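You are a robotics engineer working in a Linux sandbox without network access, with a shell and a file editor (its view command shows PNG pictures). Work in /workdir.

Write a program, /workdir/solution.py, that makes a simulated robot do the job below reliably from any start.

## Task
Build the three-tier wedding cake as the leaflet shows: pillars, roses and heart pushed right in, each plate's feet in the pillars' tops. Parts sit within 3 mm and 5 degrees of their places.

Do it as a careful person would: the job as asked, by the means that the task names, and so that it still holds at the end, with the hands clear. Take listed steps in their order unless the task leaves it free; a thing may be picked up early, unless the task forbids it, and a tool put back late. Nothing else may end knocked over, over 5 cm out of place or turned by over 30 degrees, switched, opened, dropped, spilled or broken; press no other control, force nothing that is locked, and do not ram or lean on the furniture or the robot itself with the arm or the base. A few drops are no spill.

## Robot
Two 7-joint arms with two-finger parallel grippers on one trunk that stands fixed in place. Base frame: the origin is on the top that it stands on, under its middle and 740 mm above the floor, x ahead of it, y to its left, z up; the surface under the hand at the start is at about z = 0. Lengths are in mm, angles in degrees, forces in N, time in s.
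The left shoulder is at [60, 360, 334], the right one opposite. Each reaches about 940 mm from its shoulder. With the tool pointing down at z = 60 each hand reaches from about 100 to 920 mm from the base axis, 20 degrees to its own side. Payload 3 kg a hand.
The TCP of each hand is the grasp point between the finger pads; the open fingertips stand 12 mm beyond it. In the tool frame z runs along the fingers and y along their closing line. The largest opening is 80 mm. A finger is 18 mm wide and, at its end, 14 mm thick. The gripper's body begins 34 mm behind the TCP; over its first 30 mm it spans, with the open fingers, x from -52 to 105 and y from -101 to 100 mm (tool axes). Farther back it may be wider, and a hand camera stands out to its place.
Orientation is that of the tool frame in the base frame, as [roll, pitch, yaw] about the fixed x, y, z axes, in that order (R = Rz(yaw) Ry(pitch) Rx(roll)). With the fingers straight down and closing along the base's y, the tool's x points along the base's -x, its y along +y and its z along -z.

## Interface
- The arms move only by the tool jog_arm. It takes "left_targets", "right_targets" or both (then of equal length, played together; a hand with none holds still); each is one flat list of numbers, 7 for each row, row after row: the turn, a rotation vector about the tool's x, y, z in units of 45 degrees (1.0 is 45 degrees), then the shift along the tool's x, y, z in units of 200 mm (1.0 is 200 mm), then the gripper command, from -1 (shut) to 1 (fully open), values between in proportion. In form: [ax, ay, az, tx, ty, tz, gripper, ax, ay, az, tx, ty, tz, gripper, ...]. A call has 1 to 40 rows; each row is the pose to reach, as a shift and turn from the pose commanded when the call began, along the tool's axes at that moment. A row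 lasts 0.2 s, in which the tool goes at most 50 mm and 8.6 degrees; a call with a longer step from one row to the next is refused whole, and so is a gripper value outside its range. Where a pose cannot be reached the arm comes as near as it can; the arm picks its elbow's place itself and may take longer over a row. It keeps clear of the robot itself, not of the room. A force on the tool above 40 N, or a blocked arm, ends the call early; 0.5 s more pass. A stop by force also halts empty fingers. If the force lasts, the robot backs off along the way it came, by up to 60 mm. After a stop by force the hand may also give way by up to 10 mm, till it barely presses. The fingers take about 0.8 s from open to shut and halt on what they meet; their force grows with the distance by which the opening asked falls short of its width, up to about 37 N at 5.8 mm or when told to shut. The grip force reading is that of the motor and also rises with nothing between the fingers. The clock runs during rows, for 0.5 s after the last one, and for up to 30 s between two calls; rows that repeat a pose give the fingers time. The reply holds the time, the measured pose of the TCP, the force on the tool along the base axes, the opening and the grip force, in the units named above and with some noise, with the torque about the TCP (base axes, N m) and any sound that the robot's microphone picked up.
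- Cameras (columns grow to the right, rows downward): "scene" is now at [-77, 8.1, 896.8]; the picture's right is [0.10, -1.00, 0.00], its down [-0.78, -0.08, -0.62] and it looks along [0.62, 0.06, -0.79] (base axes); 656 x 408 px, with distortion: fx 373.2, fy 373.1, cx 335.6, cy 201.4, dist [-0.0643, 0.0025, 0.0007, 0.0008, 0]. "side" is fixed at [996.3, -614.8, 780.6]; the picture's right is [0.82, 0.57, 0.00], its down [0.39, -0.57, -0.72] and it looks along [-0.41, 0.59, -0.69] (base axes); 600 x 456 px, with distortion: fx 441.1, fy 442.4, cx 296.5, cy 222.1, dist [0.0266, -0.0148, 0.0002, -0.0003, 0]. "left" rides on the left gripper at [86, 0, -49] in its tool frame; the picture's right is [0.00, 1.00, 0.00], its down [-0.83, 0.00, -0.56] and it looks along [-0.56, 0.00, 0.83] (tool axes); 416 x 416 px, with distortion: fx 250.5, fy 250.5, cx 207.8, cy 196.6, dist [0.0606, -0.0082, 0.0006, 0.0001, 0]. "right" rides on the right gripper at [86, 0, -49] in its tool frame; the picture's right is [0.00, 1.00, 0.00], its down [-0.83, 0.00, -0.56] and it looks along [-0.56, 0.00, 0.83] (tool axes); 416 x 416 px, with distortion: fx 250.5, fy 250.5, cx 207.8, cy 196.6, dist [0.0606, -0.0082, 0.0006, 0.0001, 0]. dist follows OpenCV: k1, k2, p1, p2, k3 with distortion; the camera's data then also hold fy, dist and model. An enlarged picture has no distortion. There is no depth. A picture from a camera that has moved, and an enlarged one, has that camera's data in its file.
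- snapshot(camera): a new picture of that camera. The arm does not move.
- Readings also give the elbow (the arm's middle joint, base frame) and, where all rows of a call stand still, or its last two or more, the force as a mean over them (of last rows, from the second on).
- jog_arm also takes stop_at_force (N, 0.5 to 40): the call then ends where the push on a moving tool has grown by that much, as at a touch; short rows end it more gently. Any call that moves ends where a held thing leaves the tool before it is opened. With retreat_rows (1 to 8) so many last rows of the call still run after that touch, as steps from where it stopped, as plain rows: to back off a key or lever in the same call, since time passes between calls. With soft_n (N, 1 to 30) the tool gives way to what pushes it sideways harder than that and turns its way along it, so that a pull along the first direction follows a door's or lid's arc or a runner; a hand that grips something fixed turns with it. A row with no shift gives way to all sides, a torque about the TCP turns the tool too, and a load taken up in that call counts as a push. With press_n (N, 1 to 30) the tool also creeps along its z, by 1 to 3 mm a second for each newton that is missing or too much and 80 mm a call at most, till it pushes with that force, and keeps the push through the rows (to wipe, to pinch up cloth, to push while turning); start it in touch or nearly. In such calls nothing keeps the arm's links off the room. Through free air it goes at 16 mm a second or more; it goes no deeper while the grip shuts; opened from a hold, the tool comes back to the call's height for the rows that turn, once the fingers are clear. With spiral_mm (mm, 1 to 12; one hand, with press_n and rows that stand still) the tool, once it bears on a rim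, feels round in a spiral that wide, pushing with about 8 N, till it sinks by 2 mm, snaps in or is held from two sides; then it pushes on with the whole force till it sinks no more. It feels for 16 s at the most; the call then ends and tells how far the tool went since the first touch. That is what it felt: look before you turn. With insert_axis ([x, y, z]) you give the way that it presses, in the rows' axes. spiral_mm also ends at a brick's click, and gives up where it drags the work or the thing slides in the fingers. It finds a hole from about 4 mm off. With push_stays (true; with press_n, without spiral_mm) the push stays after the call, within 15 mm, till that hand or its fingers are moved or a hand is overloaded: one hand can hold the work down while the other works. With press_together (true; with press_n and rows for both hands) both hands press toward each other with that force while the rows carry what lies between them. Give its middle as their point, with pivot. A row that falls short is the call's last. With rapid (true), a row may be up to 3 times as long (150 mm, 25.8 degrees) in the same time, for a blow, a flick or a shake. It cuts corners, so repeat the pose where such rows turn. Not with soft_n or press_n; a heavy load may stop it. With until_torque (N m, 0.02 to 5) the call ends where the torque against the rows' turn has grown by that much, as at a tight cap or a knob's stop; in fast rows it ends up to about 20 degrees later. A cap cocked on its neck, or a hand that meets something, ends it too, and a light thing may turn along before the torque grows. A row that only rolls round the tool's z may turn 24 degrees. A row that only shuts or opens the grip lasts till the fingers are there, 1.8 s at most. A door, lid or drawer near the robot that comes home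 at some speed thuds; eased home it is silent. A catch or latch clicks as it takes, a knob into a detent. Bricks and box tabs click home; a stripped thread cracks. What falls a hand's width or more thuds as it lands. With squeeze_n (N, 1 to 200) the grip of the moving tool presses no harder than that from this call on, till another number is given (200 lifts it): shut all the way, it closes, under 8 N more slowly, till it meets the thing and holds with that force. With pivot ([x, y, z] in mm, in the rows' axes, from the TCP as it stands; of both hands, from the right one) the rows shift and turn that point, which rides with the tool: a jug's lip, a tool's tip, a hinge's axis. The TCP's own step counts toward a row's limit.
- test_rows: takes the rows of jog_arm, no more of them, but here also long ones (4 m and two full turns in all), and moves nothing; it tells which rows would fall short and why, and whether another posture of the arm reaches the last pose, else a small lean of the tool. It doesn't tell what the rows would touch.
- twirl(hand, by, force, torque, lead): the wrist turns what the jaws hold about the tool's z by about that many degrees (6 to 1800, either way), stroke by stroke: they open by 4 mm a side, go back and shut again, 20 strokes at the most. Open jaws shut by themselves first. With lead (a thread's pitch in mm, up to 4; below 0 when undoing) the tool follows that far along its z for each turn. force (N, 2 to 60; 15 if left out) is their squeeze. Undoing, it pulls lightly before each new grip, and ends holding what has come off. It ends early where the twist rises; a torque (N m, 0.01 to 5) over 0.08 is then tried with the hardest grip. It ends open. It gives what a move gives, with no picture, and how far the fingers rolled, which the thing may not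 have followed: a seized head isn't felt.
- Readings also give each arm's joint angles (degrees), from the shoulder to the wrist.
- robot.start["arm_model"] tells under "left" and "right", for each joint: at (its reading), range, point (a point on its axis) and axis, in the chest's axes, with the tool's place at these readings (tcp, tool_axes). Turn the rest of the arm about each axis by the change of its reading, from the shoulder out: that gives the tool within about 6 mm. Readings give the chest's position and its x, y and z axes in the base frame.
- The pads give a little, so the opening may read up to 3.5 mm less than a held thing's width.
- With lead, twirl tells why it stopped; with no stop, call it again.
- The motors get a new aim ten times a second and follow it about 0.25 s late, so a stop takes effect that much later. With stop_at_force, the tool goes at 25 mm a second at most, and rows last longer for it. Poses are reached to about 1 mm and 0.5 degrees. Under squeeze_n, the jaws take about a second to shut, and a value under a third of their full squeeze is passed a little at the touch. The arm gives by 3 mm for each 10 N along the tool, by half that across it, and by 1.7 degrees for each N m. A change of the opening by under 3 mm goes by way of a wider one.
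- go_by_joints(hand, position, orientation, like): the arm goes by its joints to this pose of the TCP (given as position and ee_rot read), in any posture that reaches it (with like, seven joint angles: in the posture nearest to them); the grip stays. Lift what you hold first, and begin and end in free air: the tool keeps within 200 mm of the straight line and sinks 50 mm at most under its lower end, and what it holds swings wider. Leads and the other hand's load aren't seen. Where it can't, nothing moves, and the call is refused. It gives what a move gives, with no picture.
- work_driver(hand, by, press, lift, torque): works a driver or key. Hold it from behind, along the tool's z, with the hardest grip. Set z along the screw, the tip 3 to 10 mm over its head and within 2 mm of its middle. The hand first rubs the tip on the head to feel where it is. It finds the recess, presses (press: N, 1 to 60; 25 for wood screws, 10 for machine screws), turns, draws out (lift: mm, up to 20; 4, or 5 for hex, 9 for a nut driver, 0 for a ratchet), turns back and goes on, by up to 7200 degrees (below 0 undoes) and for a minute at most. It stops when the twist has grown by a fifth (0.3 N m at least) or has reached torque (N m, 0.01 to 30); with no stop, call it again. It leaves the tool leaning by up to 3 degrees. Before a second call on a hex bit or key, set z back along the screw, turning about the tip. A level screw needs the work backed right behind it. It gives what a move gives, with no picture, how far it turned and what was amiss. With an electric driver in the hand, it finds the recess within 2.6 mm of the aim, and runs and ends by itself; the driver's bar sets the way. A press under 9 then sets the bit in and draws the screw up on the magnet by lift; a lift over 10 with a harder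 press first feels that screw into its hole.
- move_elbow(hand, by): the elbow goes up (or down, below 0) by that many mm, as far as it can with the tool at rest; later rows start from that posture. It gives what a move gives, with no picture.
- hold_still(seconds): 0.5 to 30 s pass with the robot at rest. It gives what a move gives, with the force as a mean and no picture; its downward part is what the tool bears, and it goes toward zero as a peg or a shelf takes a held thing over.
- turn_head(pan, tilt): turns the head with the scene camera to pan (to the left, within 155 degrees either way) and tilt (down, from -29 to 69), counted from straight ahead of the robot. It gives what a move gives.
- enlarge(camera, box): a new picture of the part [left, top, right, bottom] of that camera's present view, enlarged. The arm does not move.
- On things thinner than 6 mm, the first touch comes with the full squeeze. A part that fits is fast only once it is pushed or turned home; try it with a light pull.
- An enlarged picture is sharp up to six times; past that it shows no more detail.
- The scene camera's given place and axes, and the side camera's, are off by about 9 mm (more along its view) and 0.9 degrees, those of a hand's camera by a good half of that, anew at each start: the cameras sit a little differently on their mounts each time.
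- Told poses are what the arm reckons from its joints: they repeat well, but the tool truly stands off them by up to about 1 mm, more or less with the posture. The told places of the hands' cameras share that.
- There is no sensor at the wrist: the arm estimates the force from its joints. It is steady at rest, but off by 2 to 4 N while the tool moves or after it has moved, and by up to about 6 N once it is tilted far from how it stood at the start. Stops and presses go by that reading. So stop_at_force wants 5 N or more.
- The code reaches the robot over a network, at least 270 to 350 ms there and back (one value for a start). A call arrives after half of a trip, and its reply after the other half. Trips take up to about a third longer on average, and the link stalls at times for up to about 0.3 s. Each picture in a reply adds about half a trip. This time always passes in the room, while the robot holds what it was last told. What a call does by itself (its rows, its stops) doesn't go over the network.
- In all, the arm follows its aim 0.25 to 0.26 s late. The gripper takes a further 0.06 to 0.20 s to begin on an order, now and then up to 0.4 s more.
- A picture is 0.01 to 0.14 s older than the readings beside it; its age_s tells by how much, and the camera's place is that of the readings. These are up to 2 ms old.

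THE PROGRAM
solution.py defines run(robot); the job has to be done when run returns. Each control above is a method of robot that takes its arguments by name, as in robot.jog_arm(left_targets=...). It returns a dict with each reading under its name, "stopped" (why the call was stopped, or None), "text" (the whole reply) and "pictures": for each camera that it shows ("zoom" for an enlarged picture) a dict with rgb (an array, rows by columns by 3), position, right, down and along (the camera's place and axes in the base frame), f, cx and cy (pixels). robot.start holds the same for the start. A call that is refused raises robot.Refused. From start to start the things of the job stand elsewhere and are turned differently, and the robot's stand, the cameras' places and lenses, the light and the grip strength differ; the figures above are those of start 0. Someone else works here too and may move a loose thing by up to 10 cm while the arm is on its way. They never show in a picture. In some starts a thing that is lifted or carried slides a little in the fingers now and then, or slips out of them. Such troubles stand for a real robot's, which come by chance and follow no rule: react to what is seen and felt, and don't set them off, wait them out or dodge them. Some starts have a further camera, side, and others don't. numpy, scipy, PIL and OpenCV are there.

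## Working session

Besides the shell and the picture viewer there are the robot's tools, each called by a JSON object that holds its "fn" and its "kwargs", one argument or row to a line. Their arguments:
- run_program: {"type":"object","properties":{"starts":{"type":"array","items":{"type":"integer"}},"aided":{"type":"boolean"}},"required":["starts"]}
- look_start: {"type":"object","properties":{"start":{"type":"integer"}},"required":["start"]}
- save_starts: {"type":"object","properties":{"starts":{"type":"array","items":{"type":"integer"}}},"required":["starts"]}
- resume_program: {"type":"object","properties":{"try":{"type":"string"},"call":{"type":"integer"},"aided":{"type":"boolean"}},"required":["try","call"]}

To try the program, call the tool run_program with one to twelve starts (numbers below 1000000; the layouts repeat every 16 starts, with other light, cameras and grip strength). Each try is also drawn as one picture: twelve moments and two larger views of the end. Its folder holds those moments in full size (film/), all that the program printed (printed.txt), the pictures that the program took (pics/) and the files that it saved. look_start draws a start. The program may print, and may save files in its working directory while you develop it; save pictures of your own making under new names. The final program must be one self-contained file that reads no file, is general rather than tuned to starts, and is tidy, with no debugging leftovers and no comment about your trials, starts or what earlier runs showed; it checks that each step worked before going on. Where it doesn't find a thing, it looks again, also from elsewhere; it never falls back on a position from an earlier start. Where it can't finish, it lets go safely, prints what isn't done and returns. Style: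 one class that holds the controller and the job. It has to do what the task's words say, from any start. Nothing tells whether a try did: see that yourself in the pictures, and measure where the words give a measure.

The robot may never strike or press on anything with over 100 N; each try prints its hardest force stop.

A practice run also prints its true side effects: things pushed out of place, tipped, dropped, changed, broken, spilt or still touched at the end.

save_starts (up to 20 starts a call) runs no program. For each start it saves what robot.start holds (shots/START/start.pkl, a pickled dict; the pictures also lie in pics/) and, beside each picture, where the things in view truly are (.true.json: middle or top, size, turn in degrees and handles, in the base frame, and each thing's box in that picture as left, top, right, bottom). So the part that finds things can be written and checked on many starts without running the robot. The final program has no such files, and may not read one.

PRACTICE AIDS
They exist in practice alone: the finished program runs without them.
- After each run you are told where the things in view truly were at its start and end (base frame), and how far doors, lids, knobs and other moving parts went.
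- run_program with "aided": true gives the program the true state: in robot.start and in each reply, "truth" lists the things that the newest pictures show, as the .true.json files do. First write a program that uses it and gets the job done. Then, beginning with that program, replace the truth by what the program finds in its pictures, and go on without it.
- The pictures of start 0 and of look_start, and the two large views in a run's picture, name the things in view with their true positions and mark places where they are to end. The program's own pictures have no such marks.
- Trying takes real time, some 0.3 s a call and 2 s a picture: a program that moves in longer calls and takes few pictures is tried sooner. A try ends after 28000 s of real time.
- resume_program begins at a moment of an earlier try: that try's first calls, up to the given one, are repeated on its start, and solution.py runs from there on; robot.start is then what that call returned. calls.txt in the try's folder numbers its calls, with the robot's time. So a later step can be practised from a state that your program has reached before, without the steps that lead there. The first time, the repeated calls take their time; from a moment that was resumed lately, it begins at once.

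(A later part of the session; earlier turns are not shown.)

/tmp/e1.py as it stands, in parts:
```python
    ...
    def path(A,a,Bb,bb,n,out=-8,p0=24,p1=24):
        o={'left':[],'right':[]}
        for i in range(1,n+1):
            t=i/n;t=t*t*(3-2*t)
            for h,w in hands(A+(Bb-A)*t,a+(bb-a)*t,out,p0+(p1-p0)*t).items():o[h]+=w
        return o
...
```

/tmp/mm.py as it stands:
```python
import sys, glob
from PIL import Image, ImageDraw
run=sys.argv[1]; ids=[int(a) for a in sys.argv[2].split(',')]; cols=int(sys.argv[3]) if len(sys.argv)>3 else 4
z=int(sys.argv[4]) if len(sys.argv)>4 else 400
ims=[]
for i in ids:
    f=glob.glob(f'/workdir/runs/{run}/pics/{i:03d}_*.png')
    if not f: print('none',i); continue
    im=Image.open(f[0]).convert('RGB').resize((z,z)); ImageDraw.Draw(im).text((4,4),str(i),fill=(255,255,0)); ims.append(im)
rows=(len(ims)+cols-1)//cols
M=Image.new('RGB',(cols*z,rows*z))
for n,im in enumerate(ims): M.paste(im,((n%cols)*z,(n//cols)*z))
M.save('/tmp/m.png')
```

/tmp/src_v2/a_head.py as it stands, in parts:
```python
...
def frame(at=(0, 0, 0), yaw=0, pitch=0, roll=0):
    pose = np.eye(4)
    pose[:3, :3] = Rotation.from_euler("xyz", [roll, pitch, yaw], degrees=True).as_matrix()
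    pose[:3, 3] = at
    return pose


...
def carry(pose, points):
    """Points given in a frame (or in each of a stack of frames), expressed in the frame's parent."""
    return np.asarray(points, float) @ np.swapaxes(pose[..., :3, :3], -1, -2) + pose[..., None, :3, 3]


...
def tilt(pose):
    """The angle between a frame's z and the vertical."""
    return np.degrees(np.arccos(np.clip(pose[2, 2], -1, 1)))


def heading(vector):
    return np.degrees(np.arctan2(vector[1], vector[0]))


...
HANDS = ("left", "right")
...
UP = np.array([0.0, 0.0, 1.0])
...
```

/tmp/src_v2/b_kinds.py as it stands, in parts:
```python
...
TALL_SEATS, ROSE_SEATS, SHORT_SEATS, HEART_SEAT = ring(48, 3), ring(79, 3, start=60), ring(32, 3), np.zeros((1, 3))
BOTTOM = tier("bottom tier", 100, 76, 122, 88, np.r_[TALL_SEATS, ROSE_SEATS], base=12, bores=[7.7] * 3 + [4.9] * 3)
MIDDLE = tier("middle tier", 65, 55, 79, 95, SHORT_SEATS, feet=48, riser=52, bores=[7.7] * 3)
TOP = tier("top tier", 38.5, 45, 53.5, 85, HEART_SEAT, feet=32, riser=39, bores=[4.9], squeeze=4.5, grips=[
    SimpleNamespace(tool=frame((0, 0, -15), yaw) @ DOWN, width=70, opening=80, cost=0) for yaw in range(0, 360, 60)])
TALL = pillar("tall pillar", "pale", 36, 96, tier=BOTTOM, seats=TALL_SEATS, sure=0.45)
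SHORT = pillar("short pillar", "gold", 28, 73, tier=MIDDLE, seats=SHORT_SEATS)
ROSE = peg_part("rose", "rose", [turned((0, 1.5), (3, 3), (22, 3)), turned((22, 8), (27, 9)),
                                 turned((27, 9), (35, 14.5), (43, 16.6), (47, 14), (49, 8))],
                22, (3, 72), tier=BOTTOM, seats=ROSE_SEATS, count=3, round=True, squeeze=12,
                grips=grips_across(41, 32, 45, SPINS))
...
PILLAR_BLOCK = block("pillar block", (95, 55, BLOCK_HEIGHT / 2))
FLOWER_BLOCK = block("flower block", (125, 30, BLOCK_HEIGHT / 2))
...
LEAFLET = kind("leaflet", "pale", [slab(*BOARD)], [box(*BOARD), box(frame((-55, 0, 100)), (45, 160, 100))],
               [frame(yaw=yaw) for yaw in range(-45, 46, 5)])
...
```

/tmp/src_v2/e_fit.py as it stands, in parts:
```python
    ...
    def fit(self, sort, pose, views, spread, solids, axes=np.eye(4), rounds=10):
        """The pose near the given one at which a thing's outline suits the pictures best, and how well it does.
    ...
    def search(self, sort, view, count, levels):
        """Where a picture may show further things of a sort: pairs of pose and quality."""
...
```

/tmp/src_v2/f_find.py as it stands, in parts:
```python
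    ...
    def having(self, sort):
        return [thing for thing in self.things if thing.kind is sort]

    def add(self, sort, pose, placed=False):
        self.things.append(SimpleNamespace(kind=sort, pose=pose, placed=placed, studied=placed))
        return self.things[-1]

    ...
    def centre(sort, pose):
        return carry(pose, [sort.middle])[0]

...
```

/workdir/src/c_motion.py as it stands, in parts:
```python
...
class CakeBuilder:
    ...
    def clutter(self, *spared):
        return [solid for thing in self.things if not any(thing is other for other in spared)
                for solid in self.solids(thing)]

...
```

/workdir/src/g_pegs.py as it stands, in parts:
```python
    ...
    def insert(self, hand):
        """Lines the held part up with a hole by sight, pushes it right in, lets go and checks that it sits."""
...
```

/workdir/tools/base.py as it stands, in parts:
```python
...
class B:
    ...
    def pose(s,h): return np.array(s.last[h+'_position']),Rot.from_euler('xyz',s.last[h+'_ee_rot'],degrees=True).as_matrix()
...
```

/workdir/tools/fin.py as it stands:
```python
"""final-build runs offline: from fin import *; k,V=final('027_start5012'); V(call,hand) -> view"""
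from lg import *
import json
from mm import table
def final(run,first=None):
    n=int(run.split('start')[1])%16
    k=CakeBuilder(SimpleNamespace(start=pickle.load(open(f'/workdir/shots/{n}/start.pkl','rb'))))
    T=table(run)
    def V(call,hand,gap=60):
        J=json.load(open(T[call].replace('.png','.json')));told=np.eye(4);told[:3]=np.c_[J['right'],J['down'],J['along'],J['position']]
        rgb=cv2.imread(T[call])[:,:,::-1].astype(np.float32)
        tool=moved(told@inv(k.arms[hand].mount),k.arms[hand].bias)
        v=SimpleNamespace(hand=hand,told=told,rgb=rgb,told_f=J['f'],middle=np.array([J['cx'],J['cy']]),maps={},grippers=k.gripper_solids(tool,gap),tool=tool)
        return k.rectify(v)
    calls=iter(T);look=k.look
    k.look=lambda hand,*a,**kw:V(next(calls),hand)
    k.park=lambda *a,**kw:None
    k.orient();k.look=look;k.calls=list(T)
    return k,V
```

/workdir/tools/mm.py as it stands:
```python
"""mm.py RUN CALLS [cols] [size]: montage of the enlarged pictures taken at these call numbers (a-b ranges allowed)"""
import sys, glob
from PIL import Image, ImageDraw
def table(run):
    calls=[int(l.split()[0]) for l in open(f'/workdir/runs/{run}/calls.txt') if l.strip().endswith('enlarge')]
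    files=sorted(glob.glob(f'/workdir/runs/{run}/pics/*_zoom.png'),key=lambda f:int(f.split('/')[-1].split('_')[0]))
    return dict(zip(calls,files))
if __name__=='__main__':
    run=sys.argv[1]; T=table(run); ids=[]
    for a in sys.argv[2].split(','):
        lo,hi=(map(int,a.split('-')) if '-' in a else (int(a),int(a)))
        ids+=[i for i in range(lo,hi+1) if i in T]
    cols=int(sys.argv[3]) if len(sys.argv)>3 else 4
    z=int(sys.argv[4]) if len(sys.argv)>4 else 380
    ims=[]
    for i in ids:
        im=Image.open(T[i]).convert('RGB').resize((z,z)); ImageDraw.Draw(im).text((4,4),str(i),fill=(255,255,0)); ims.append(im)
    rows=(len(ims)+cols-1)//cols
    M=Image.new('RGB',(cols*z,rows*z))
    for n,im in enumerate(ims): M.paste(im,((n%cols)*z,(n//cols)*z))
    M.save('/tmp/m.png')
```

```bash
cd /workdir && sed -n 1130,1470p solution.py
```

```text
    # ---------------------------------------------------------------- taking up and putting down

    def approach(self, hand, thing, grip):
        """The option of taking a thing with a grip: from afar, from near, into the grip and up."""
        hold = thing.pose @ grip.tool
        path = [moved(hold @ frame((0, 0, -back)), rise * UP)
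                for back, rise in ((45, 75), (45, 0), (20, 0), (0, 0), (0, thing.kind.peg + 25))]
        slope = 180 - tilt(hold)
        return SimpleNamespace(path=path, grip=grip, gap=grip.opening, slope=slope,
                               cost=grip.cost + 0.4 * slope + self.effort(hand, hold))

    def approaches(self, hand, thing):
        """Yields the ways to take a thing; there are none for a part that lies under something."""
        sort, solids = thing.kind, self.obstacles(thing)
        rooms = [self.clearance(sort.bulk, solids[1:], moved(thing.pose, rise * UP)) for rise in range(0, 70, 8)]
        if tilt(thing.pose) > 45 and min(rooms) < min(rooms[0], 1) - 2:
            return iter([])
        options = [self.approach(hand, thing, grip) for grip in sort.grips if (thing.pose @ grip.tool)[2, 2] < -0.5]
        return self.plan(hand, options, solids)

    def holds(self, hand):
        width = self.arms[hand].load.grip.width
        return 0.6 * width < self.gap(hand) < width + 9

    def take(self, hand, thing, option):
        """Goes for a thing, looking at it twice on the way, grips it and lifts it."""
        arm, sort, grip, views = self.arms[hand], thing.kind, option.grip, []
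        arm.gap = grip.opening
        self.go(hand, option)
        for stage in (1, 2):
            views.append(self.photo(hand, self.centre(sort, thing.pose), 1.2 * sort.length + 40))
            self.refit(thing, views)
            option = next(self.plan(hand, [self.approach(hand, thing, grip)], self.obstacles(thing)), None)
            if option is None:
                raise Setback(f"there is no room to take the {sort.name} this way")
            self.ease(hand, option.path[stage])
        reached = self.ease(hand, option.path[3], step=4, stop_at_force=7)
        if reached:
            self.grip(hand, 0, sort.squeeze)
        arm.load = SimpleNamespace(kind=sort, grasp=inv(grip.tool), grip=grip, origin=thing.pose, failures=0)
        if not reached or not self.holds(hand):
            self.let_go(hand)
            self.forget(thing)
            raise Setback(f"the fingers missed the {sort.name}")
        self.forget(thing)
        if not self.jog({hand: [moved(arm.aim, (sort.peg + 25) * UP)]}, stop_at_force=12) or not self.holds(hand):
            raise Setback(f"the {sort.name} did not come up in the fingers")

    def let_go(self, hand, back=60):
        """Opens the fingers and draws them back."""
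        arm = self.arms[hand]
        opening, arm.load = arm.load.grip.opening, None
        self.grip(hand, opening)
        self.jog({hand: [arm.aim @ frame((0, 0, -back))]}, step=20)

    def free_spots(self):
        """Places on the bare table with room round them, the roomiest first."""
        spots = lattice(range(440, 800, 30), range(-500, 560, 30), [0])
        room = np.min([distance(solid, spots + 20 * UP) for solid in self.obstacles()[1:]], 0)
        bare = [max(self.sample(self.colour(view, "table"), self.project(view, spot + ring(70, 12))).mean()
                    for view in self.overviews.values()) > 0.9 for spot in spots]
        order = np.argsort(norm(spots - (600, 0, 0), axis=1) / 8 - np.minimum(room, 130))
        return spots[order][np.array(bare)[order] & (room[order] > 70)]

    def set_down(self, hand):
        """Puts what a hand holds on the bare table; a peg part so that it can be taken up well, if that can be."""
        arm, tolls, choice = self.arms[hand], {}, None
        sort, spots = arm.load.kind, self.free_spots()
        spots = spots[np.argsort(SIDE[hand] * spots[:, 1] < 0, kind="stable")][:15:3]
        stances = [stance for stance in sort.stances if grounded(sort, stance)]
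        for spot, stance in product(spots, stances[::-1][::4] + stances[:1]):
            pose, options = moved(stance, spot - self.centre(sort, stance) * (1, 1, 0)), []
            for spin in SPINS if sort.round else (0, 180):
                hold = moved(pose, 1.5 * UP) @ frame(yaw=spin) @ inv(arm.load.grasp)
                if hold[2, 2] < -0.6:
                    options.append(SimpleNamespace(path=[moved(hold, 80 * UP), moved(hold, 20 * UP), hold], pose=pose,
                                                   cost=180 - tilt(hold) + self.effort(hand, hold)))
            option = next(self.plan(hand, options, self.obstacles(), gap=arm.load.grip.opening), None)
            choice = choice or option
            if option and (not sort.peg or self.choose_grip(SimpleNamespace(kind=sort, pose=pose), tolls)):
                choice = option
                break
        if choice is None:
            raise Setback(f"there is no room to put the {sort.name} down")
        self.go(hand, choice)
        self.move(hand, choice.path[1])
        self.ease(hand, choice.path[2], step=3, stop_at_force=6)
        self.let_go(hand)
        self.add(sort, choice.pose)

    def stroke(self, part, pose, step, side):
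        """A hand and its option for dragging a part that lies at a pose by one step, under the shut fingertips.

        side is the share of the step across the part, which rolls that way at half the fingers' speed.
        """
        leans = [frame()]
        leans += [frame((0, 0, 0), yaw, lean) @ frame(yaw=-yaw) for lean in (9, 22) for yaw in range(0, 360, 45)]
        for hand in self.nearer_first(pose[:3, 3]):
            options = []
            for height, lean, yaw in product((part.kind.peg + 2, part.kind.length - 5), leans, range(0, 360, 20)):
                spot = carry(pose, [height * UP])[0] - side / 2
                start = moved(lean @ frame(yaw=yaw) @ DOWN, spot) @ frame((0, 0, -25))
                path = [moved(start, shift) for shift in (50 * UP, 10 * UP, 0, step + side, step + side + 50 * UP)]
                options.append(SimpleNamespace(path=path, gap=0, cost=2 * tilt(lean) + self.effort(hand, start)))
            for option in self.plan(hand, options, self.obstacles(part), spare=8):
                return hand, option
        return None

    def drag(self, part, way):
        """Drags a lying part along a level vector, or the first part of it. Returns whether the hands can."""
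        axis, strokes = part.pose[:3, 2] * (1, 1, 0), []
        side = way - (way @ axis) * axis
        count = 1 + int(max(norm(side) / 12, norm(way) / 55))
        for number in range(count):
            strokes.append(self.stroke(part, moved(part.pose, way * number / count), way / count, side / count))
            if strokes[-1] is None:
                return False
        for hand, option in strokes[:3]:
            arm, (_, near, start, end, _) = self.arms[hand], option.path
            arm.gap = 0
            self.go(hand, option)
            self.ease(hand, near)
            self.ease(hand, start, step=2, stop_at_force=6)
            self.jog({hand: [arm.aim] * 4 + [moved(arm.aim, (end - start)[:3, 3])]}, step=2, press_n=6)
            self.jog({hand: [moved(arm.aim, 50 * UP)]}, step=15, rest=2)
            arm.aim, part.pose = self.tool(hand), moved(part.pose, way / count)
        self.study(part)
        return True

    def elbow_room(self, part):
        """The most room that a hand would have round it in taking a part; -1 if it cannot."""
        return max([option.room for hand in HANDS for option in islice(self.approaches(hand, part), 5)], default=-1)

    def shift(self, part):
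        """Lays an awkward part out in the open, or drags it to where it can be gripped. Returns whether it could."""
        for hand in self.nearer_first(part.pose[:3, 3]):
            for option in self.approaches(hand, part):
                self.take(hand, part, option)
                self.set_down(hand)
                return True
        start, solids, ways = part.pose, self.obstacles(part)[1:], []
        for length, turn in product((22, 34, 65, 100, 140), range(0, 360, 45)) if tilt(start) > 45 else []:
            way = carry(frame(yaw=heading(start[:3, 2]) + turn), [(length, 0, 0)])[0]
            rooms = [self.clearance(part.kind.bulk, solids, moved(start, way * share))
                     for share in (0, 0.15, 0.4, 0.7, 1)]
            on_table = distance(TABLE_TOP, [self.centre(part.kind, start) + way])[0] < -45
            if on_table and min(rooms) > min(rooms[0], 0) - 2:
                part.pose = moved(start, way)
                room, part.pose = self.elbow_room(part), start
                if room > 2:
                    ways.append((length - 15 * room, way))
        return any(self.drag(part, way) for _, way in sorted(ways, key=lambda entry: entry[0]))

    def make_room(self):
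        """Moves the parts that lie where the arms could not get at them past the finished cake."""
        for _ in range(8):
            self.survey()
            cake, fixtures = self.having(BOTTOM)[0].pose, self.fixtures
            self.fixtures = fixtures + [drum(cake, 97, 0, 30), drum(cake, 80, 0, 165)]
            parts = [part for part in self.things if part.kind.peg and not part.placed and tilt(part.pose) > 45
                     and norm((part.pose - cake)[:2, 3]) < 280 and self.elbow_room(part) < 4]
            self.fixtures = fixtures
            if not any(map(self.shift, parts)):
                break

    # ---------------------------------------------------------------- roses, pillars and the heart

    def free_holes(self, sort):
        into = inv(self.having(sort.tier)[0].pose)
        filled = [carry(into @ thing.pose, [sort.peg * UP])[0] for thing in self.having(sort) if thing.placed]
        return [socket for socket in sort.seats if all(norm(socket - other) > 10 for other in filled)]

    def insertions(self, hand, sort, grasp, gap):
        """Yields the ways to bring a part that is held like this into one of its free holes.

        A part that is held from above takes the farthest hole, which leaves the near ones for a leaning hand.
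        """
        tier, free, options = self.having(sort.tier)[0], self.free_holes(sort), []
        free.sort(key=lambda socket: -norm(carry(tier.pose, [socket]) - self.arms[hand].points[1]))
        for (rank, socket), spin in product(enumerate(free), SPINS if sort.round else (90, 270)):
            seat = frame(socket - sort.peg * UP, spin)
            home = tier.pose @ seat @ inv(grasp)
            path = [moved(home, (sort.peg + HOVER) * UP), home, home @ frame((0, 0, -60))]
            cost = self.effort(hand, home) + 30 * rank * (tilt(home) > 160)
            options.append(SimpleNamespace(path=path, seat=seat, cost=cost))
        return self.plan(hand, options, self.obstacles(), gap=gap)

    def choose_grip(self, part, tolls):
        """The best hand and approach for taking a part and then putting it in; tolls keeps what the latter costs."""
        least, choice = np.inf, None
        for hand in self.nearer_first(part.pose[:3, 3]):
            for option in self.approaches(hand, part):
                grip, key = option.grip, (hand, option.grip.family)
                if option.cost > least - 25:
                    break
                if key not in tolls:
                    way = grip.family and next(self.insertions(hand, part.kind, inv(grip.tool), grip.opening), None)
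                    tolls[key] = way.cost if way else np.inf
                if option.cost + tolls[key] < least:
                    least, choice = option.cost + tolls[key], (hand, option)
        return choice

    def fetch(self, sort):
        """Takes up a part so that it can be put in; one that lies too awkwardly is first laid out in the open."""
        for _ in range(6):
            parts, tolls = self.loose(sort), {}
            for part in parts:
                choice = self.choose_grip(part, tolls)
                if choice:
                    return self.take(choice[0], part, choice[1])
            if not any(map(self.shift, parts)):
                self.forget(parts[0])
                break
        raise Setback(f"the {sort.name} cannot be reached")

    def post_lookout(self, hand, work, point, tier, slants, turns=range(0, 360, 15)):
        """Takes a hand to its work, and the other's camera to where it sees a point there across this one's sight."""
        other, closing = OTHER[hand], heading(work.path[0][:3, 1])
        sight = self.obstacles(tier) + self.arm_solids(hand, work.way[0], pad=0)
        options = self.viewpoints(other, point, slants, (330, 400), sight, closing + np.array(turns), near=12)
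        for option in options:
            option.cost += 0.02 * wrap(option.yaw - closing, 180) ** 2
        busy = [solid for joints in work.way[::2] + work.way[-1:] for solid in self.arm_solids(hand, joints, pad=35)]
        option = next(self.plan(other, options, self.obstacles() + busy, spare=20), None)
        if option is not None:
            self.go(other, option)
        self.go(hand, work)
        posted = option is not None and apart(self.tool(other), option.path[0])[0] < 10
        return [hand, other] if posted else [hand]

    def hole_offset(self, view, tier, near, solids):
        """How far from their known places a tier's open holes appear, going mostly by the one near a point."""
        grey = np.log(cv2.GaussianBlur(view.rgb.mean(2), (0, 0), 0.7) + 10)
        shifts, offsets, weights = lattice(*[np.linspace(-6.5, 6.5, 45)] * 2, [0]), [], []
        for socket, bore in zip(carry(tier.pose, tier.kind.sockets), tier.kind.bores):
            inner, outer = (self.sample(grey, self.project(view, socket + shifts[:, None] + ring(bore + side, 32)))
                            for side in (-0.7, 0.7))
            rim = np.clip((outer - inner) / 0.3, -1, 1).mean(1)
            if rim.max() > 0.75 and self.visible(view, socket + ring(bore, 12), solids).mean() > 0.6:
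                offsets.append(shifts[rim > rim.max() - 0.12].mean(0))
                weights.append((20 + norm(socket - near)) ** -2)
        return np.average(offsets, 0, weights) if offsets else None

    def gauge(self, hand, views):
        """Measures how the load sits in the fingers, which squash it a little if it is cake."""
        load, tool = self.arms[hand].load, self.tool(hand)
        if not self.holds(hand):
            raise Setback(f"the {load.kind.name} slipped out of the fingers")
        squash = 1 if load.kind.peg else (self.gap(hand) + 1.5) / (2 * load.kind.radius)
        expected = tool @ np.diag([1, squash, 1, 1]) @ load.grasp
        for spread in (2.5, 0.7, 2.5, 1.5, 5, 1.5), (6, 1, 8, 2, 20, 2):
            pose, mark = self.fit(load.kind, expected, views, spread, self.clutter(), tool, rounds=14)
            if mark > 0.15:
                load.grasp = inv(tool) @ pose @ inv(expected) @ tool @ load.grasp
                return
        raise Setback(f"the {load.kind.name} cannot be made out in the fingers")

    def insert(self, hand):
        """Lines the held part up with a hole by sight, pushes it right in, lets go and checks that it sits."""
        load = self.arms[hand].load
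        sort, tier = load.kind, self.having(load.kind.tier)[0]
        work = next(self.insertions(hand, sort, load.grasp, load.grip.opening), None)
        if work is None:
            raise Setback(f"the {sort.name} cannot be put in as it is held")
        hole = carry(tier.pose @ work.seat, [sort.peg * UP])[0]
        eyes, offsets = self.post_lookout(hand, work, hole, tier, (62, 52, 70)), {}

        def pictures(height):
            span = height + sort.length
            views = [self.photo(eye, hole + 0.4 * span * UP, span + 50) for eye in eyes]
            part = SimpleNamespace(kind=sort, pose=moved(tier.pose @ work.seat, (sort.peg + height) * UP))
            for view in views:
                offset = self.hole_offset(view, tier, hole, self.clutter(tier) + self.solids(part))
                offsets[view.hand] = offsets.get(view.hand) if offset is None else offset
            if all(offset is None for offset in offsets.values()):
                self.find_cake()
                raise Setback(f"the holes in the {tier.kind.name} were not seen")
            own = np.zeros(3) if offsets[hand] is None else offsets[hand]
            for view in views[1:]:
                view.pose = moved(view.pose, 0 if offsets[view.hand] is None else own - offsets[view.hand])
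            return views, moved(tier.pose @ work.seat, own)

        def tool_at(height):
            place = spun(seat, (self.tool(hand) @ load.grasp)[:3, 0]) if sort.round else seat
            return moved(place, (sort.peg + height) * UP) @ inv(load.grasp)

        height = HOVER
        for _ in range(6):
            views, seat = pictures(height)
            self.gauge(hand, views)
            shift, angle = apart(self.tool(hand) @ load.grasp, tool_at(height) @ load.grasp)
            if angle > 10:
                raise Setback(f"the {sort.name} turned in the fingers")
            if height < HOVER and shift < 1.5 and angle < 3:
                depths = np.r_[4, 2:-9:-1.5, -12:4 - sort.peg:-4, np.array([3.5, 2, 0.7, -0.5]) - sort.peg]
                self.ease(hand, *map(tool_at, depths), stop_at_force=6)
                if self.tool(hand)[2, 3] < tool_at(3 - sort.peg)[2, 3]:
                    break
                self.move(hand, moved(self.arms[hand].aim, (tool_at(9) - self.tool(hand))[2, 3] * UP), step=10)
            else:
                self.ease(hand, tool_at(9), step=5, rest=2, stop_at_force=6)
            height = 9
        else:
            raise Setback(f"the {sort.name} does not go into its hole")
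        self.let_go(hand)
        if not self.check_part(sort, *pictures(-sort.peg)):
            raise Setback(f"the {sort.name} does not sit in its place")

    def check_part(self, sort, views, seat):
        """Whether pictures show a part right in its seat; it then counts as placed, and as loose if it is not quite."""
        spread = np.array([1, 1, 4, 1, 1, 0 if sort.round else 4])
        pose, mark = max((self.fit(sort, seat, views, spread * share, self.clutter()) for share in (0.3, 1)),
                         key=lambda fit: fit[1])
        sits = mark > 0.15 and np.less(apart(pose, seat), (2.5, 4.5)).all()
        if mark > 0.15:
            self.add(sort, seat if sits else frame(pose[:3, 3], heading(pose[:3, 0])), sits).studied = True
        return sits

    def review(self, sort):
        """Looks for a missing part on its tier. Returns whether it sits in a hole that was taken to be free."""
        tier = self.having(sort.tier)[0]
        views = self.look_twice(tier.pose[:3, 3] + 20 * UP, 2 * tier.kind.radius + 50, tier)
        for socket in self.free_holes(sort):
            if self.missing(sort) and self.check_part(sort, views, tier.pose @ frame(socket - sort.peg * UP, 90)):
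                return True
        pose, mark = self.search_top(sort, tier, views)
        if self.missing(sort) and mark > 0.3:
            self.add(sort, self.squared(sort, pose)).studied = True
        return False

    def mount_part(self, sort):
        if not self.carriers(sort):
            if self.setbacks and self.missing(sort) and self.review(sort):
                return
            self.fetch(sort)
        self.insert(self.carriers(sort)[0])

    # ---------------------------------------------------------------- the upper tiers

    def measure(self, tier, view):
        """Where a picture shows a tier, in the frame in which it is expected, and the slope of the line of sight.
```

```bash
cd /workdir && cat > /tmp/lean1.py <<'E'
from fin import *
import time
k,V=final('043_start144002')
cake=k.having(BOTTOM)[0]
print(cake.pose[:3,3],heading(cake.pose[:3,0]),[k.arms[h].bias for h in HANDS])
def world():
    k.things=[cake]
    k.add(MIDDLE,frame((496,309,95),180));k.add(TOP,frame((524,-166,85),180))
    k.add(PILLAR_BLOCK,frame((715,-203,22),69));k.add(FLOWER_BLOCK,frame((759,377,22),102))
    k.add(LEAFLET,frame((340,-152,0),2))
    for p in [(721,-272),(743,-213),(765,-155)]:k.add(SHORT,frame((*p,16))).studied=True
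    for s in ROSE_SEATS:k.add(ROSE,cake.pose@frame(s-22*UP),True)
    for p in [(638,92),(639,9)]:k.add(TALL,frame((*p,52)),True)
world()
H={220:'right',224:'left',228:'right',230:'left',231:'left',234:'right',237:'right',247:'right',251:'right',254:'left',255:'left',260:'right',264:'right',277:'right',282:'right',284:'right',286:'right',289:'right'}
W={c:V(c,h,80) for c,h in H.items()}
def show(p):return np.round(k.centre(TALL,p),1),round(tilt(p),1),round(heading(p[:3,2]),1),round(carry(p,TALL.bulk[:,:3])[:,2].min(),1)
if __name__=='__main__':
  for c in (220,228,230,247,251,254,277,282):
    t=time.time();hits=k.search(TALL,W[c],1,(0,12,44,88,95,85) if c in(230,254) else (0,))
    print(c,round(time.time()-t,1),[(show(p),round(m,2)) for p,m in sorted(hits,key=lambda h:-h[1])[:3]])
E
PYTHONPATH=$PYTHONPATH:tools python3 /tmp/lean1.py
```

```text
[615.16  50.1   88.  ] 179.89099492955197 [array([ 0.53, -0.57,  0.56]), array([-0.53,  0.57,  0.01])]
220 1.0 [((array([ 565.2, -461.7,   12.3]), np.float64(91.0), np.float64(98.5), np.float64(0.4)), 0.3), ((array([ 683.4, -125.8,   52. ]), np.float64(0.0), np.float64(0.0), np.float64(0.0)), 0.17), ((array([ 691.7, -118.4,   60. ]), np.float64(0.0), np.float64(0.0), np.float64(8.0)), 0.16)]
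228 0.4 [((array([665.8, -97.5,  12.3]), np.float64(91.0), np.float64(-1.9), np.float64(0.4)), 0.13), ((array([658. , -97.5,  12.3]), np.float64(91.0), np.float64(-179.6), np.float64(0.4)), 0.09), ((array([219.3, 313.9,  12.3]), np.float64(91.0), np.float64(103.9), np.float64(0.4)), 0.02)]
230 8.9 [((array([ 672.4, -138.4,   12.3]), np.float64(91.0), np.float64(135.8), np.float64(0.4)), 0.57), ((array([ 656.1, -119.7,   12.3]), np.float64(91.0), np.float64(-43.6), np.float64(0.4)), 0.3), ((array([891.5, 375.9,  12.3]), np.float64(91.0), np.float64(175.4), np.float64(0.4)), 0.2)]
247 1.3 [((array([826. ,  10.8,  12.3]), np.float64(91.0), np.float64(-115.1), np.float64(0.4)), 0.29), ((array([ 684.1, -126.8,   52. ]), np.float64(0.0), np.float64(0.0), np.float64(-0.0)), 0.17), ((array([ 659.1, -105.9,   12.3]), np.float64(91.0), np.float64(165.4), np.float64(0.4)), 0.15)]
251 0.4 [((array([666.7, -98.1,  12.3]), np.float64(91.0), np.float64(-3.3), np.float64(0.4)), 0.15), ((array([660.4, -98. ,  12.3]), np.float64(91.0), np.float64(179.9), np.float64(0.4)), 0.11), ((array([220.5, 299.9,  12.3]), np.float64(91.0), np.float64(111.7), np.float64(0.4)), 0.05)]
254 10.3 [((array([ 672. , -138.5,   12.3]), np.float64(91.0), np.float64(135.8), np.float64(0.4)), 0.53), ((array([ 764. , -120.9,   12.3]), np.float64(91.0), np.float64(78.9), np.float64(0.4)), 0.52), ((array([ 655.7, -119.5,   12.3]), np.float64(91.0), np.float64(-43.8), np.float64(0.4)), 0.32)]
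277 1.2 [((array([841.6,  27. ,  12.3]), np.float64(91.0), np.float64(-117.7), np.float64(0.4)), 0.28), ((array([685.6, -99.6,  12.3]), np.float64(91.0), np.float64(-176.1), np.float64(0.4)), 0.22), ((array([807.4, -26.3,  60. ]), np.float64(0.0), np.float64(0.0), np.float64(8.0)), 0.21)]
282 0.5 [((array([666.6, -94.3,  12.3]), np.float64(91.0), np.float64(3.1), np.float64(0.4)), 0.31), ((array([691.6, -95.2,  12.3]), np.float64(91.0), np.float64(-174.7), np.float64(0.4)), 0.29), ((array([488.3, 193.1,  12.3]), np.float64(91.0), np.float64(-98.7), np.float64(0.4)), 0.19)]
```

```bash
cd /workdir && cat > /tmp/lean2.py <<'E'
import sys;sys.path.insert(0,'/tmp')
from lean1 import *
def leaning(sort,slopes):
    out=[]
    for s in slopes:
        low=carry(frame(roll=s),np.concatenate(sort.pieces))[:,2].min()
        out+=[frame((0,0,-low),yaw,0,s) for yaw in range(0,360,12)]
    return out
base=TALL.stances
TALL.stances=base+leaning(TALL,(48,68,112))
if __name__=='__main__':
  for c in (220,228,247,251,277,282,234,237,260,264):
    t=time.time();hits=k.search(TALL,W[c],1,(0,))
    print(c,round(time.time()-t,1),[(tuple(map(lambda x:np.round(x,0).tolist(),show(p))),round(m,2)) for p,m in sorted(hits,key=lambda h:-h[1])[:3]])
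    if c==237:best=max(hits,key=lambda h:h[1])[0]
  for _ in range(2):
    best,m=k.fit(TALL,best,[W[c] for c in (234,237,260,264,286,289)],(4,4,5,10,10,8),k.clutter(),rounds=14);print(show(best),m)
E
PYTHONPATH=$PYTHONPATH:tools python3 /tmp/lean2.py
```

```text
[615.16  50.1   88.  ] 179.89099492955197 [array([ 0.53, -0.57,  0.56]), array([-0.53,  0.57,  0.01])]
220 3.3 [(([659.0, -107.0, 37.0], 48.0, -23.0, 0.0), 0.53), (([661.0, -105.0, 22.0], 68.0, -18.0, 0.0), 0.41), (([567.0, -450.0, 22.0], 68.0, 98.0, 0.0), 0.34)]
228 1.3 [(([660.0, -109.0, 37.0], 48.0, -26.0, 0.0), 0.64), (([673.0, -112.0, 37.0], 48.0, -164.0, -0.0), 0.38), (([663.0, -103.0, 22.0], 68.0, -14.0, 0.0), 0.25)]
247 4.4 [(([660.0, -109.0, 37.0], 48.0, -23.0, -0.0), 0.58), (([662.0, -106.0, 22.0], 68.0, -17.0, 0.0), 0.45), (([808.0, -14.0, 37.0], 48.0, -125.0, -0.0), 0.33)]
251 1.4 [(([660.0, -109.0, 37.0], 48.0, -26.0, 0.0), 0.63), (([673.0, -112.0, 37.0], 48.0, -164.0, -0.0), 0.4), (([660.0, -104.0, 27.0], 112.0, 6.0, 0.0), 0.36)]
277 3.9 [(([660.0, -109.0, 37.0], 48.0, -25.0, 0.0), 0.54), (([661.0, -103.0, 22.0], 68.0, -14.0, 0.0), 0.34), (([817.0, -14.0, 37.0], 48.0, -125.0, -0.0), 0.29)]
282 1.5 [(([660.0, -109.0, 37.0], 48.0, -27.0, 0.0), 0.64), (([667.0, -94.0, 12.0], 91.0, 3.0, 0.0), 0.31), (([485.0, 150.0, 27.0], 112.0, 83.0, 0.0), 0.27)]
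234 0.5 [(([662.0, -110.0, 37.0], 48.0, -29.0, 0.0), 0.52), (([682.0, -98.0, 22.0], 68.0, -156.0, 0.0), 0.39), (([657.0, -100.0, 22.0], 68.0, -7.0, 0.0), 0.26)]
237 0.6 [(([656.0, -106.0, 37.0], 48.0, -22.0, -0.0), 0.79), (([666.0, -108.0, 22.0], 68.0, -20.0, 0.0), 0.61), (([667.0, -107.0, 12.0], 91.0, -16.0, 0.0), 0.38)]
260 0.6 [(([656.0, -107.0, 37.0], 48.0, -24.0, 0.0), 0.76), (([664.0, -106.0, 22.0], 68.0, -17.0, 0.0), 0.7), (([665.0, -102.0, 12.0], 91.0, -10.0, 0.0), 0.53)]
264 0.5 [(([662.0, -110.0, 37.0], 48.0, -31.0, 0.0), 0.42), (([657.0, -98.0, 22.0], 68.0, -4.0, 0.0), 0.25), (([682.0, -86.0, 12.0], 91.0, -170.0, 0.0), 0.15)]
(array([ 658.2, -107. ,   32.8]), np.float64(54.9), np.float64(-21.0), np.float64(0.7)) 0.8080839877568885
(array([ 658.2, -107. ,   32.8]), np.float64(54.9), np.float64(-21.1), np.float64(0.7)) 0.8072441700650365
```

```bash
cd /workdir && PYTHONPATH=$PYTHONPATH:tools python3 tools/mm.py 043_start144002 190-212 5 380; sed -n 290,356p solution.py; sed -n 500,590p solution.py; sed -n 1715,1780p solution.py
```

```text
            points=points, axes=axes, screws=screws, squares=screws @ screws, tool=chest @ tool,
            zero=np.array(model["at"]), limits=np.array(model["range"]).T + [[5], [-5]],
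            camera=camera, mount=inv(told) @ lens, skew=np.eye(4), focus=1.0, icing=None, bias=np.zeros(3),
            aim=told, gap=80.0, load=None)

    def call(self, control, **arguments):
        reply = getattr(self.robot, control)(**arguments)
        if "left_position" in reply:
            self.reading = reply
        return reply

    def tool(self, hand):
        at = self.reading[hand + "_position"] + self.arms[hand].bias
        return frame(at, *self.reading[hand + "_ee_rot"][::-1])

    def joints(self, hand):
        return np.array(self.reading[hand + "_joint angles"], float)

    def gap(self, hand):
        return self.reading[hand + "_finger_gap"]

    def jog(self, paths, step=45, turn=8, rest=1, **options):
        """Moves one or both tools through their lists of poses. Returns whether the moves went all the way."""
        rows = {}
        for hand, path in paths.items():
            poses = [self.arms[hand].aim] + list(path)
            rows[hand] = [pose for a, b in zip(poses, poses[1:]) for pose in line(a, b, step, turn)]
        count = max(map(len, rows.values())) + rest
        for first in range(0, count, 40):
            for hand, poses in rows.items():
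                arm, targets = self.arms[hand], []
                part = [poses[min(i, len(poses) - 1)] for i in range(first, min(first + 40, count))]
                for pose in part:
                    shift = (inv(arm.aim) @ pose)[:3, 3]
                    targets += [*turn_between(arm.aim, pose) / 45, *shift / 200, arm.gap / 40 - 1]
                options[hand + "_targets"] = [float(value) for value in targets]
                arm.aim = part[-1]
            self.stopped = self.call("jog_arm", **options)["stopped"]
            short = any(np.greater(apart(self.tool(hand), self.arms[hand].aim), (6, 3)).any() for hand in rows)
            if self.stopped or short:
                self.call("hold_still", seconds=0.5)
                for hand in rows:
                    self.arms[hand].aim = self.tool(hand)
                return False
        return True

    def move(self, hand, *path, **options):
        if not self.jog({hand: path}, **options):
            raise Setback(f"the {hand} hand did not get where it should")

    def ease(self, hand, *path, **options):
        """A short, exact move, which takes out what is left between the commanded and the measured pose."""
        lag = inv(self.tool(hand)) @ self.arms[hand].aim
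        return self.jog({hand: [pose @ lag for pose in path]}, **options)

    def grip(self, hand, gap, force=200):
        """Opens or shuts the fingers; shut ones are given time until their opening is steady."""
        self.arms[hand].gap = gap
        self.jog({hand: [self.arms[hand].aim]}, rest=0 if gap else 3, squeeze_n=force)
        for _ in range(0 if gap else 6):
            before = self.gap(hand)
            self.call("hold_still", seconds=0.5)
            if abs(self.gap(hand) - before) < 0.4:
                break

    # ---------------------------------------------------------------- kinematics

                    yield SimpleNamespace(**vars(option), way=way)
                    if not every_posture:
                        break

    def effort(self, hand, pose):
        """A cost for getting the tool to a pose, which is higher for a twisted wrist and for a long reach."""
        arm, roll, wrist = self.arms[hand], self.roll(hand, pose), pose[:3, 3] - 210 * pose[:3, 2]
        travel = 0.1 * abs(roll - self.joints(hand)[6]) + 0.03 * norm(pose[:3, 3] - arm.aim[:3, 3])
        stretch = 0.2 * max(norm(wrist - arm.points[1]) - 680, 0) + 0.1 * max(-SIDE[hand] * wrist[1] - 100, 0)
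        return travel + stretch + max(abs(roll + 45) - 125, 0)

    def route(self, hand, goal, joints, solids):
        """A way up, across and down to a pose: the poses across, and the posture after them."""
        arm = self.arms[hand]
        points = self.hand_points(self.gap(hand), arm.load)

        def room(q):
            return min(self.clearance(points, solids, self.forward(hand, q)[0], 20),
                       self.clearance(self.limbs(hand, q), solids, enough=20))

        ends = (arm.aim, self.joints(hand)), (goal, joints)
        least = [min(room(q) - 3, 0) for _, q in ends]
        for detour, height in product((False, True), (190, 250, 320, 400, 480)):
            tops, corners = [], []
            for (pose, q), allowed in zip(ends, least):
                for rise in np.linspace(1, 0, 4) * max(height - pose[2, 3], 0):
                    way = self.follow(hand, [pose, moved(pose, rise * UP)], q)
                    if way and all(room(q) >= allowed for q in way[1:]):
                        break
                tops.append(moved(pose, rise * UP))
                corners.append(way[-1] if way else q)
            if detour:
                corners.insert(1, next(self.postures(hand, self.parking(hand, height))))
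            across = [q for a, b in zip(corners, corners[1:])
                      for q in np.linspace(a, b, int(np.abs(b - a).max() / 4) + 3)[1:]]
            need = np.minimum(15, np.minimum(np.arange(len(across)) * 3 + room(corners[0]),
                                             np.arange(len(across))[::-1] * 3 + room(corners[-1])) - 2)
            if all(room(q) >= wanted for q, wanted in zip(across, need)):
                poses = [tops[0]]
                path = [self.forward(hand, q)[0] for q in across[:-1]] + [tops[1]]
                for pose, later in zip(path, path[1:]):
                    if np.greater(apart(poses[-1], later), (45, 8)).any():
                        poses.append(pose)
                return poses + [tops[1]], corners[-1]
        return None

    def travel(self, hand, goal, joints, first=True):
        """Takes the tool round all known things to a pose; the other arm makes way if it has to."""
        arm, other = self.arms[hand], OTHER[hand]
        route = self.route(hand, goal, joints, self.obstacles() + self.arm_solids(other))
        if route is None and first and not self.is_parked(other):
            self.park(other, first=False)
            route = self.route(hand, goal, joints, self.obstacles() + self.arm_solids(other))
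        if route is None:
            raise Setback(f"there is no free way for the {hand} hand")
        poses, posture = route
        arrived = self.jog({hand: poses if norm(poses[0] - arm.aim) > 0.01 else poses[1:]})
        if self.stopped:
            raise Setback(f"the {hand} hand did not get across: {self.stopped}")
        if not arrived or norm(self.limbs(hand, self.joints(hand)) - self.limbs(hand, posture), axis=1).max() > 60:
            angles = Rotation.from_matrix(poses[-1][:3, :3]).as_euler("xyz", degrees=True)
            reply = self.call("go_by_joints", hand=hand, position=(poses[-1][:3, 3] - arm.bias).tolist(),
                              orientation=angles.tolist(), like=posture.tolist())
            arm.aim = self.tool(hand) if reply["stopped"] else poses[-1]
        if apart(self.tool(hand), arm.aim)[0] > 2.5:
            arm.aim = self.tool(hand)
        if norm(goal - arm.aim) > 0.01:
            self.move(hand, goal)

    @staticmethod
    def parking(hand, height=420):
        return frame((340, 530 * SIDE[hand], max(height, 420))) @ DOWN

    def is_parked(self, hand):
        return apart(self.arms[hand].aim, self.parking(hand))[0] < 5

    def park(self, hand, first=True):
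        if not self.is_parked(hand):
            self.travel(hand, self.parking(hand), next(self.postures(hand, self.parking(hand))), first)

    def go(self, hand, option):
        """Goes to the start of a planned path, after parking the other arm if that stands in the path."""
        solids = self.arm_solids(OTHER[hand], pad=30)
        points = self.hand_points(self.gap(hand))
        if any(min(self.clearance(points, solids, self.forward(hand, q)[0]),
                   self.clearance(self.limbs(hand, q), solids)) < 0 for q in option.way):
            self.park(OTHER[hand])
        self.travel(hand, option.path[0], option.way[0])

    # ---------------------------------------------------------------- pictures

        self.ease(hand, moved(work.seat, (FOOT - 2) * UP) @ inv(load.grasp), step=1, stop_at_force=5)
        self.let_go(hand)
        self.confirm(sort)

    # ---------------------------------------------------------------- the job

    def recover(self):
        """After a setback: opens empty fingers; if setbacks go on, puts the load down and checks the cake's place."""
        for hand, arm in self.arms.items():
            if np.greater(apart(self.tool(hand), arm.aim), (6, 3)).any():
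                arm.aim = self.tool(hand)
            if arm.load is not None:
                arm.load.failures += 1
                if not self.holds(hand):
                    self.let_go(hand, back=0)
                elif arm.load.failures > 3:
                    self.set_down(hand)
        if self.setbacks % 4 == 3 and any(thing.placed for thing in self.things):
            self.find_cake()

    def persist(self, step, *arguments, tries=10):
        """Runs a step until it works, or raises its last setback."""
        for attempt in range(tries):
            self.setbacks = attempt
            try:
                if attempt:
                    self.recover()
                return step(*arguments)
            except (Setback, self.robot.Refused, ValueError, cv2.error) as trouble:
                print(f"Setback: {trouble}")
                reason = str(trouble)
        raise Setback(reason)

    def withdraw(self, hand):
        if self.arms[hand].load is not None:
            self.set_down(hand)
        self.park(hand)

    def clear_hands(self):
        for hand in HANDS:
            try:
                self.persist(self.withdraw, hand, tries=3)
            except Setback as trouble:
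                print(f"The {hand} hand is not clear: {trouble}")

    def build(self):
        steps = [(self.mount_part, ROSE), (self.mount_part, TALL), (self.mount_middle, MIDDLE),
                 (self.mount_part, SHORT), (self.mount_top, TOP), (self.mount_part, HEART)]
        try:
            self.persist(self.orient, tries=5)
            try:
                self.persist(self.make_room, tries=4)
            except Setback:
                self.clear_hands()
            for step, sort in steps:
                while sum(thing.placed for thing in self.having(sort)) < sort.count:
                    self.persist(step, sort)
        except Setback as trouble:
            print(f"Giving up: {trouble}")
        self.clear_hands()
        undone = [sort.name for _, sort in steps if sum(thing.placed for thing in self.having(sort)) < sort.count]
        print("Not done: " + ", ".join(undone) if undone else "The cake is built.")


def run(robot):
    CakeBuilder(robot).build()
```

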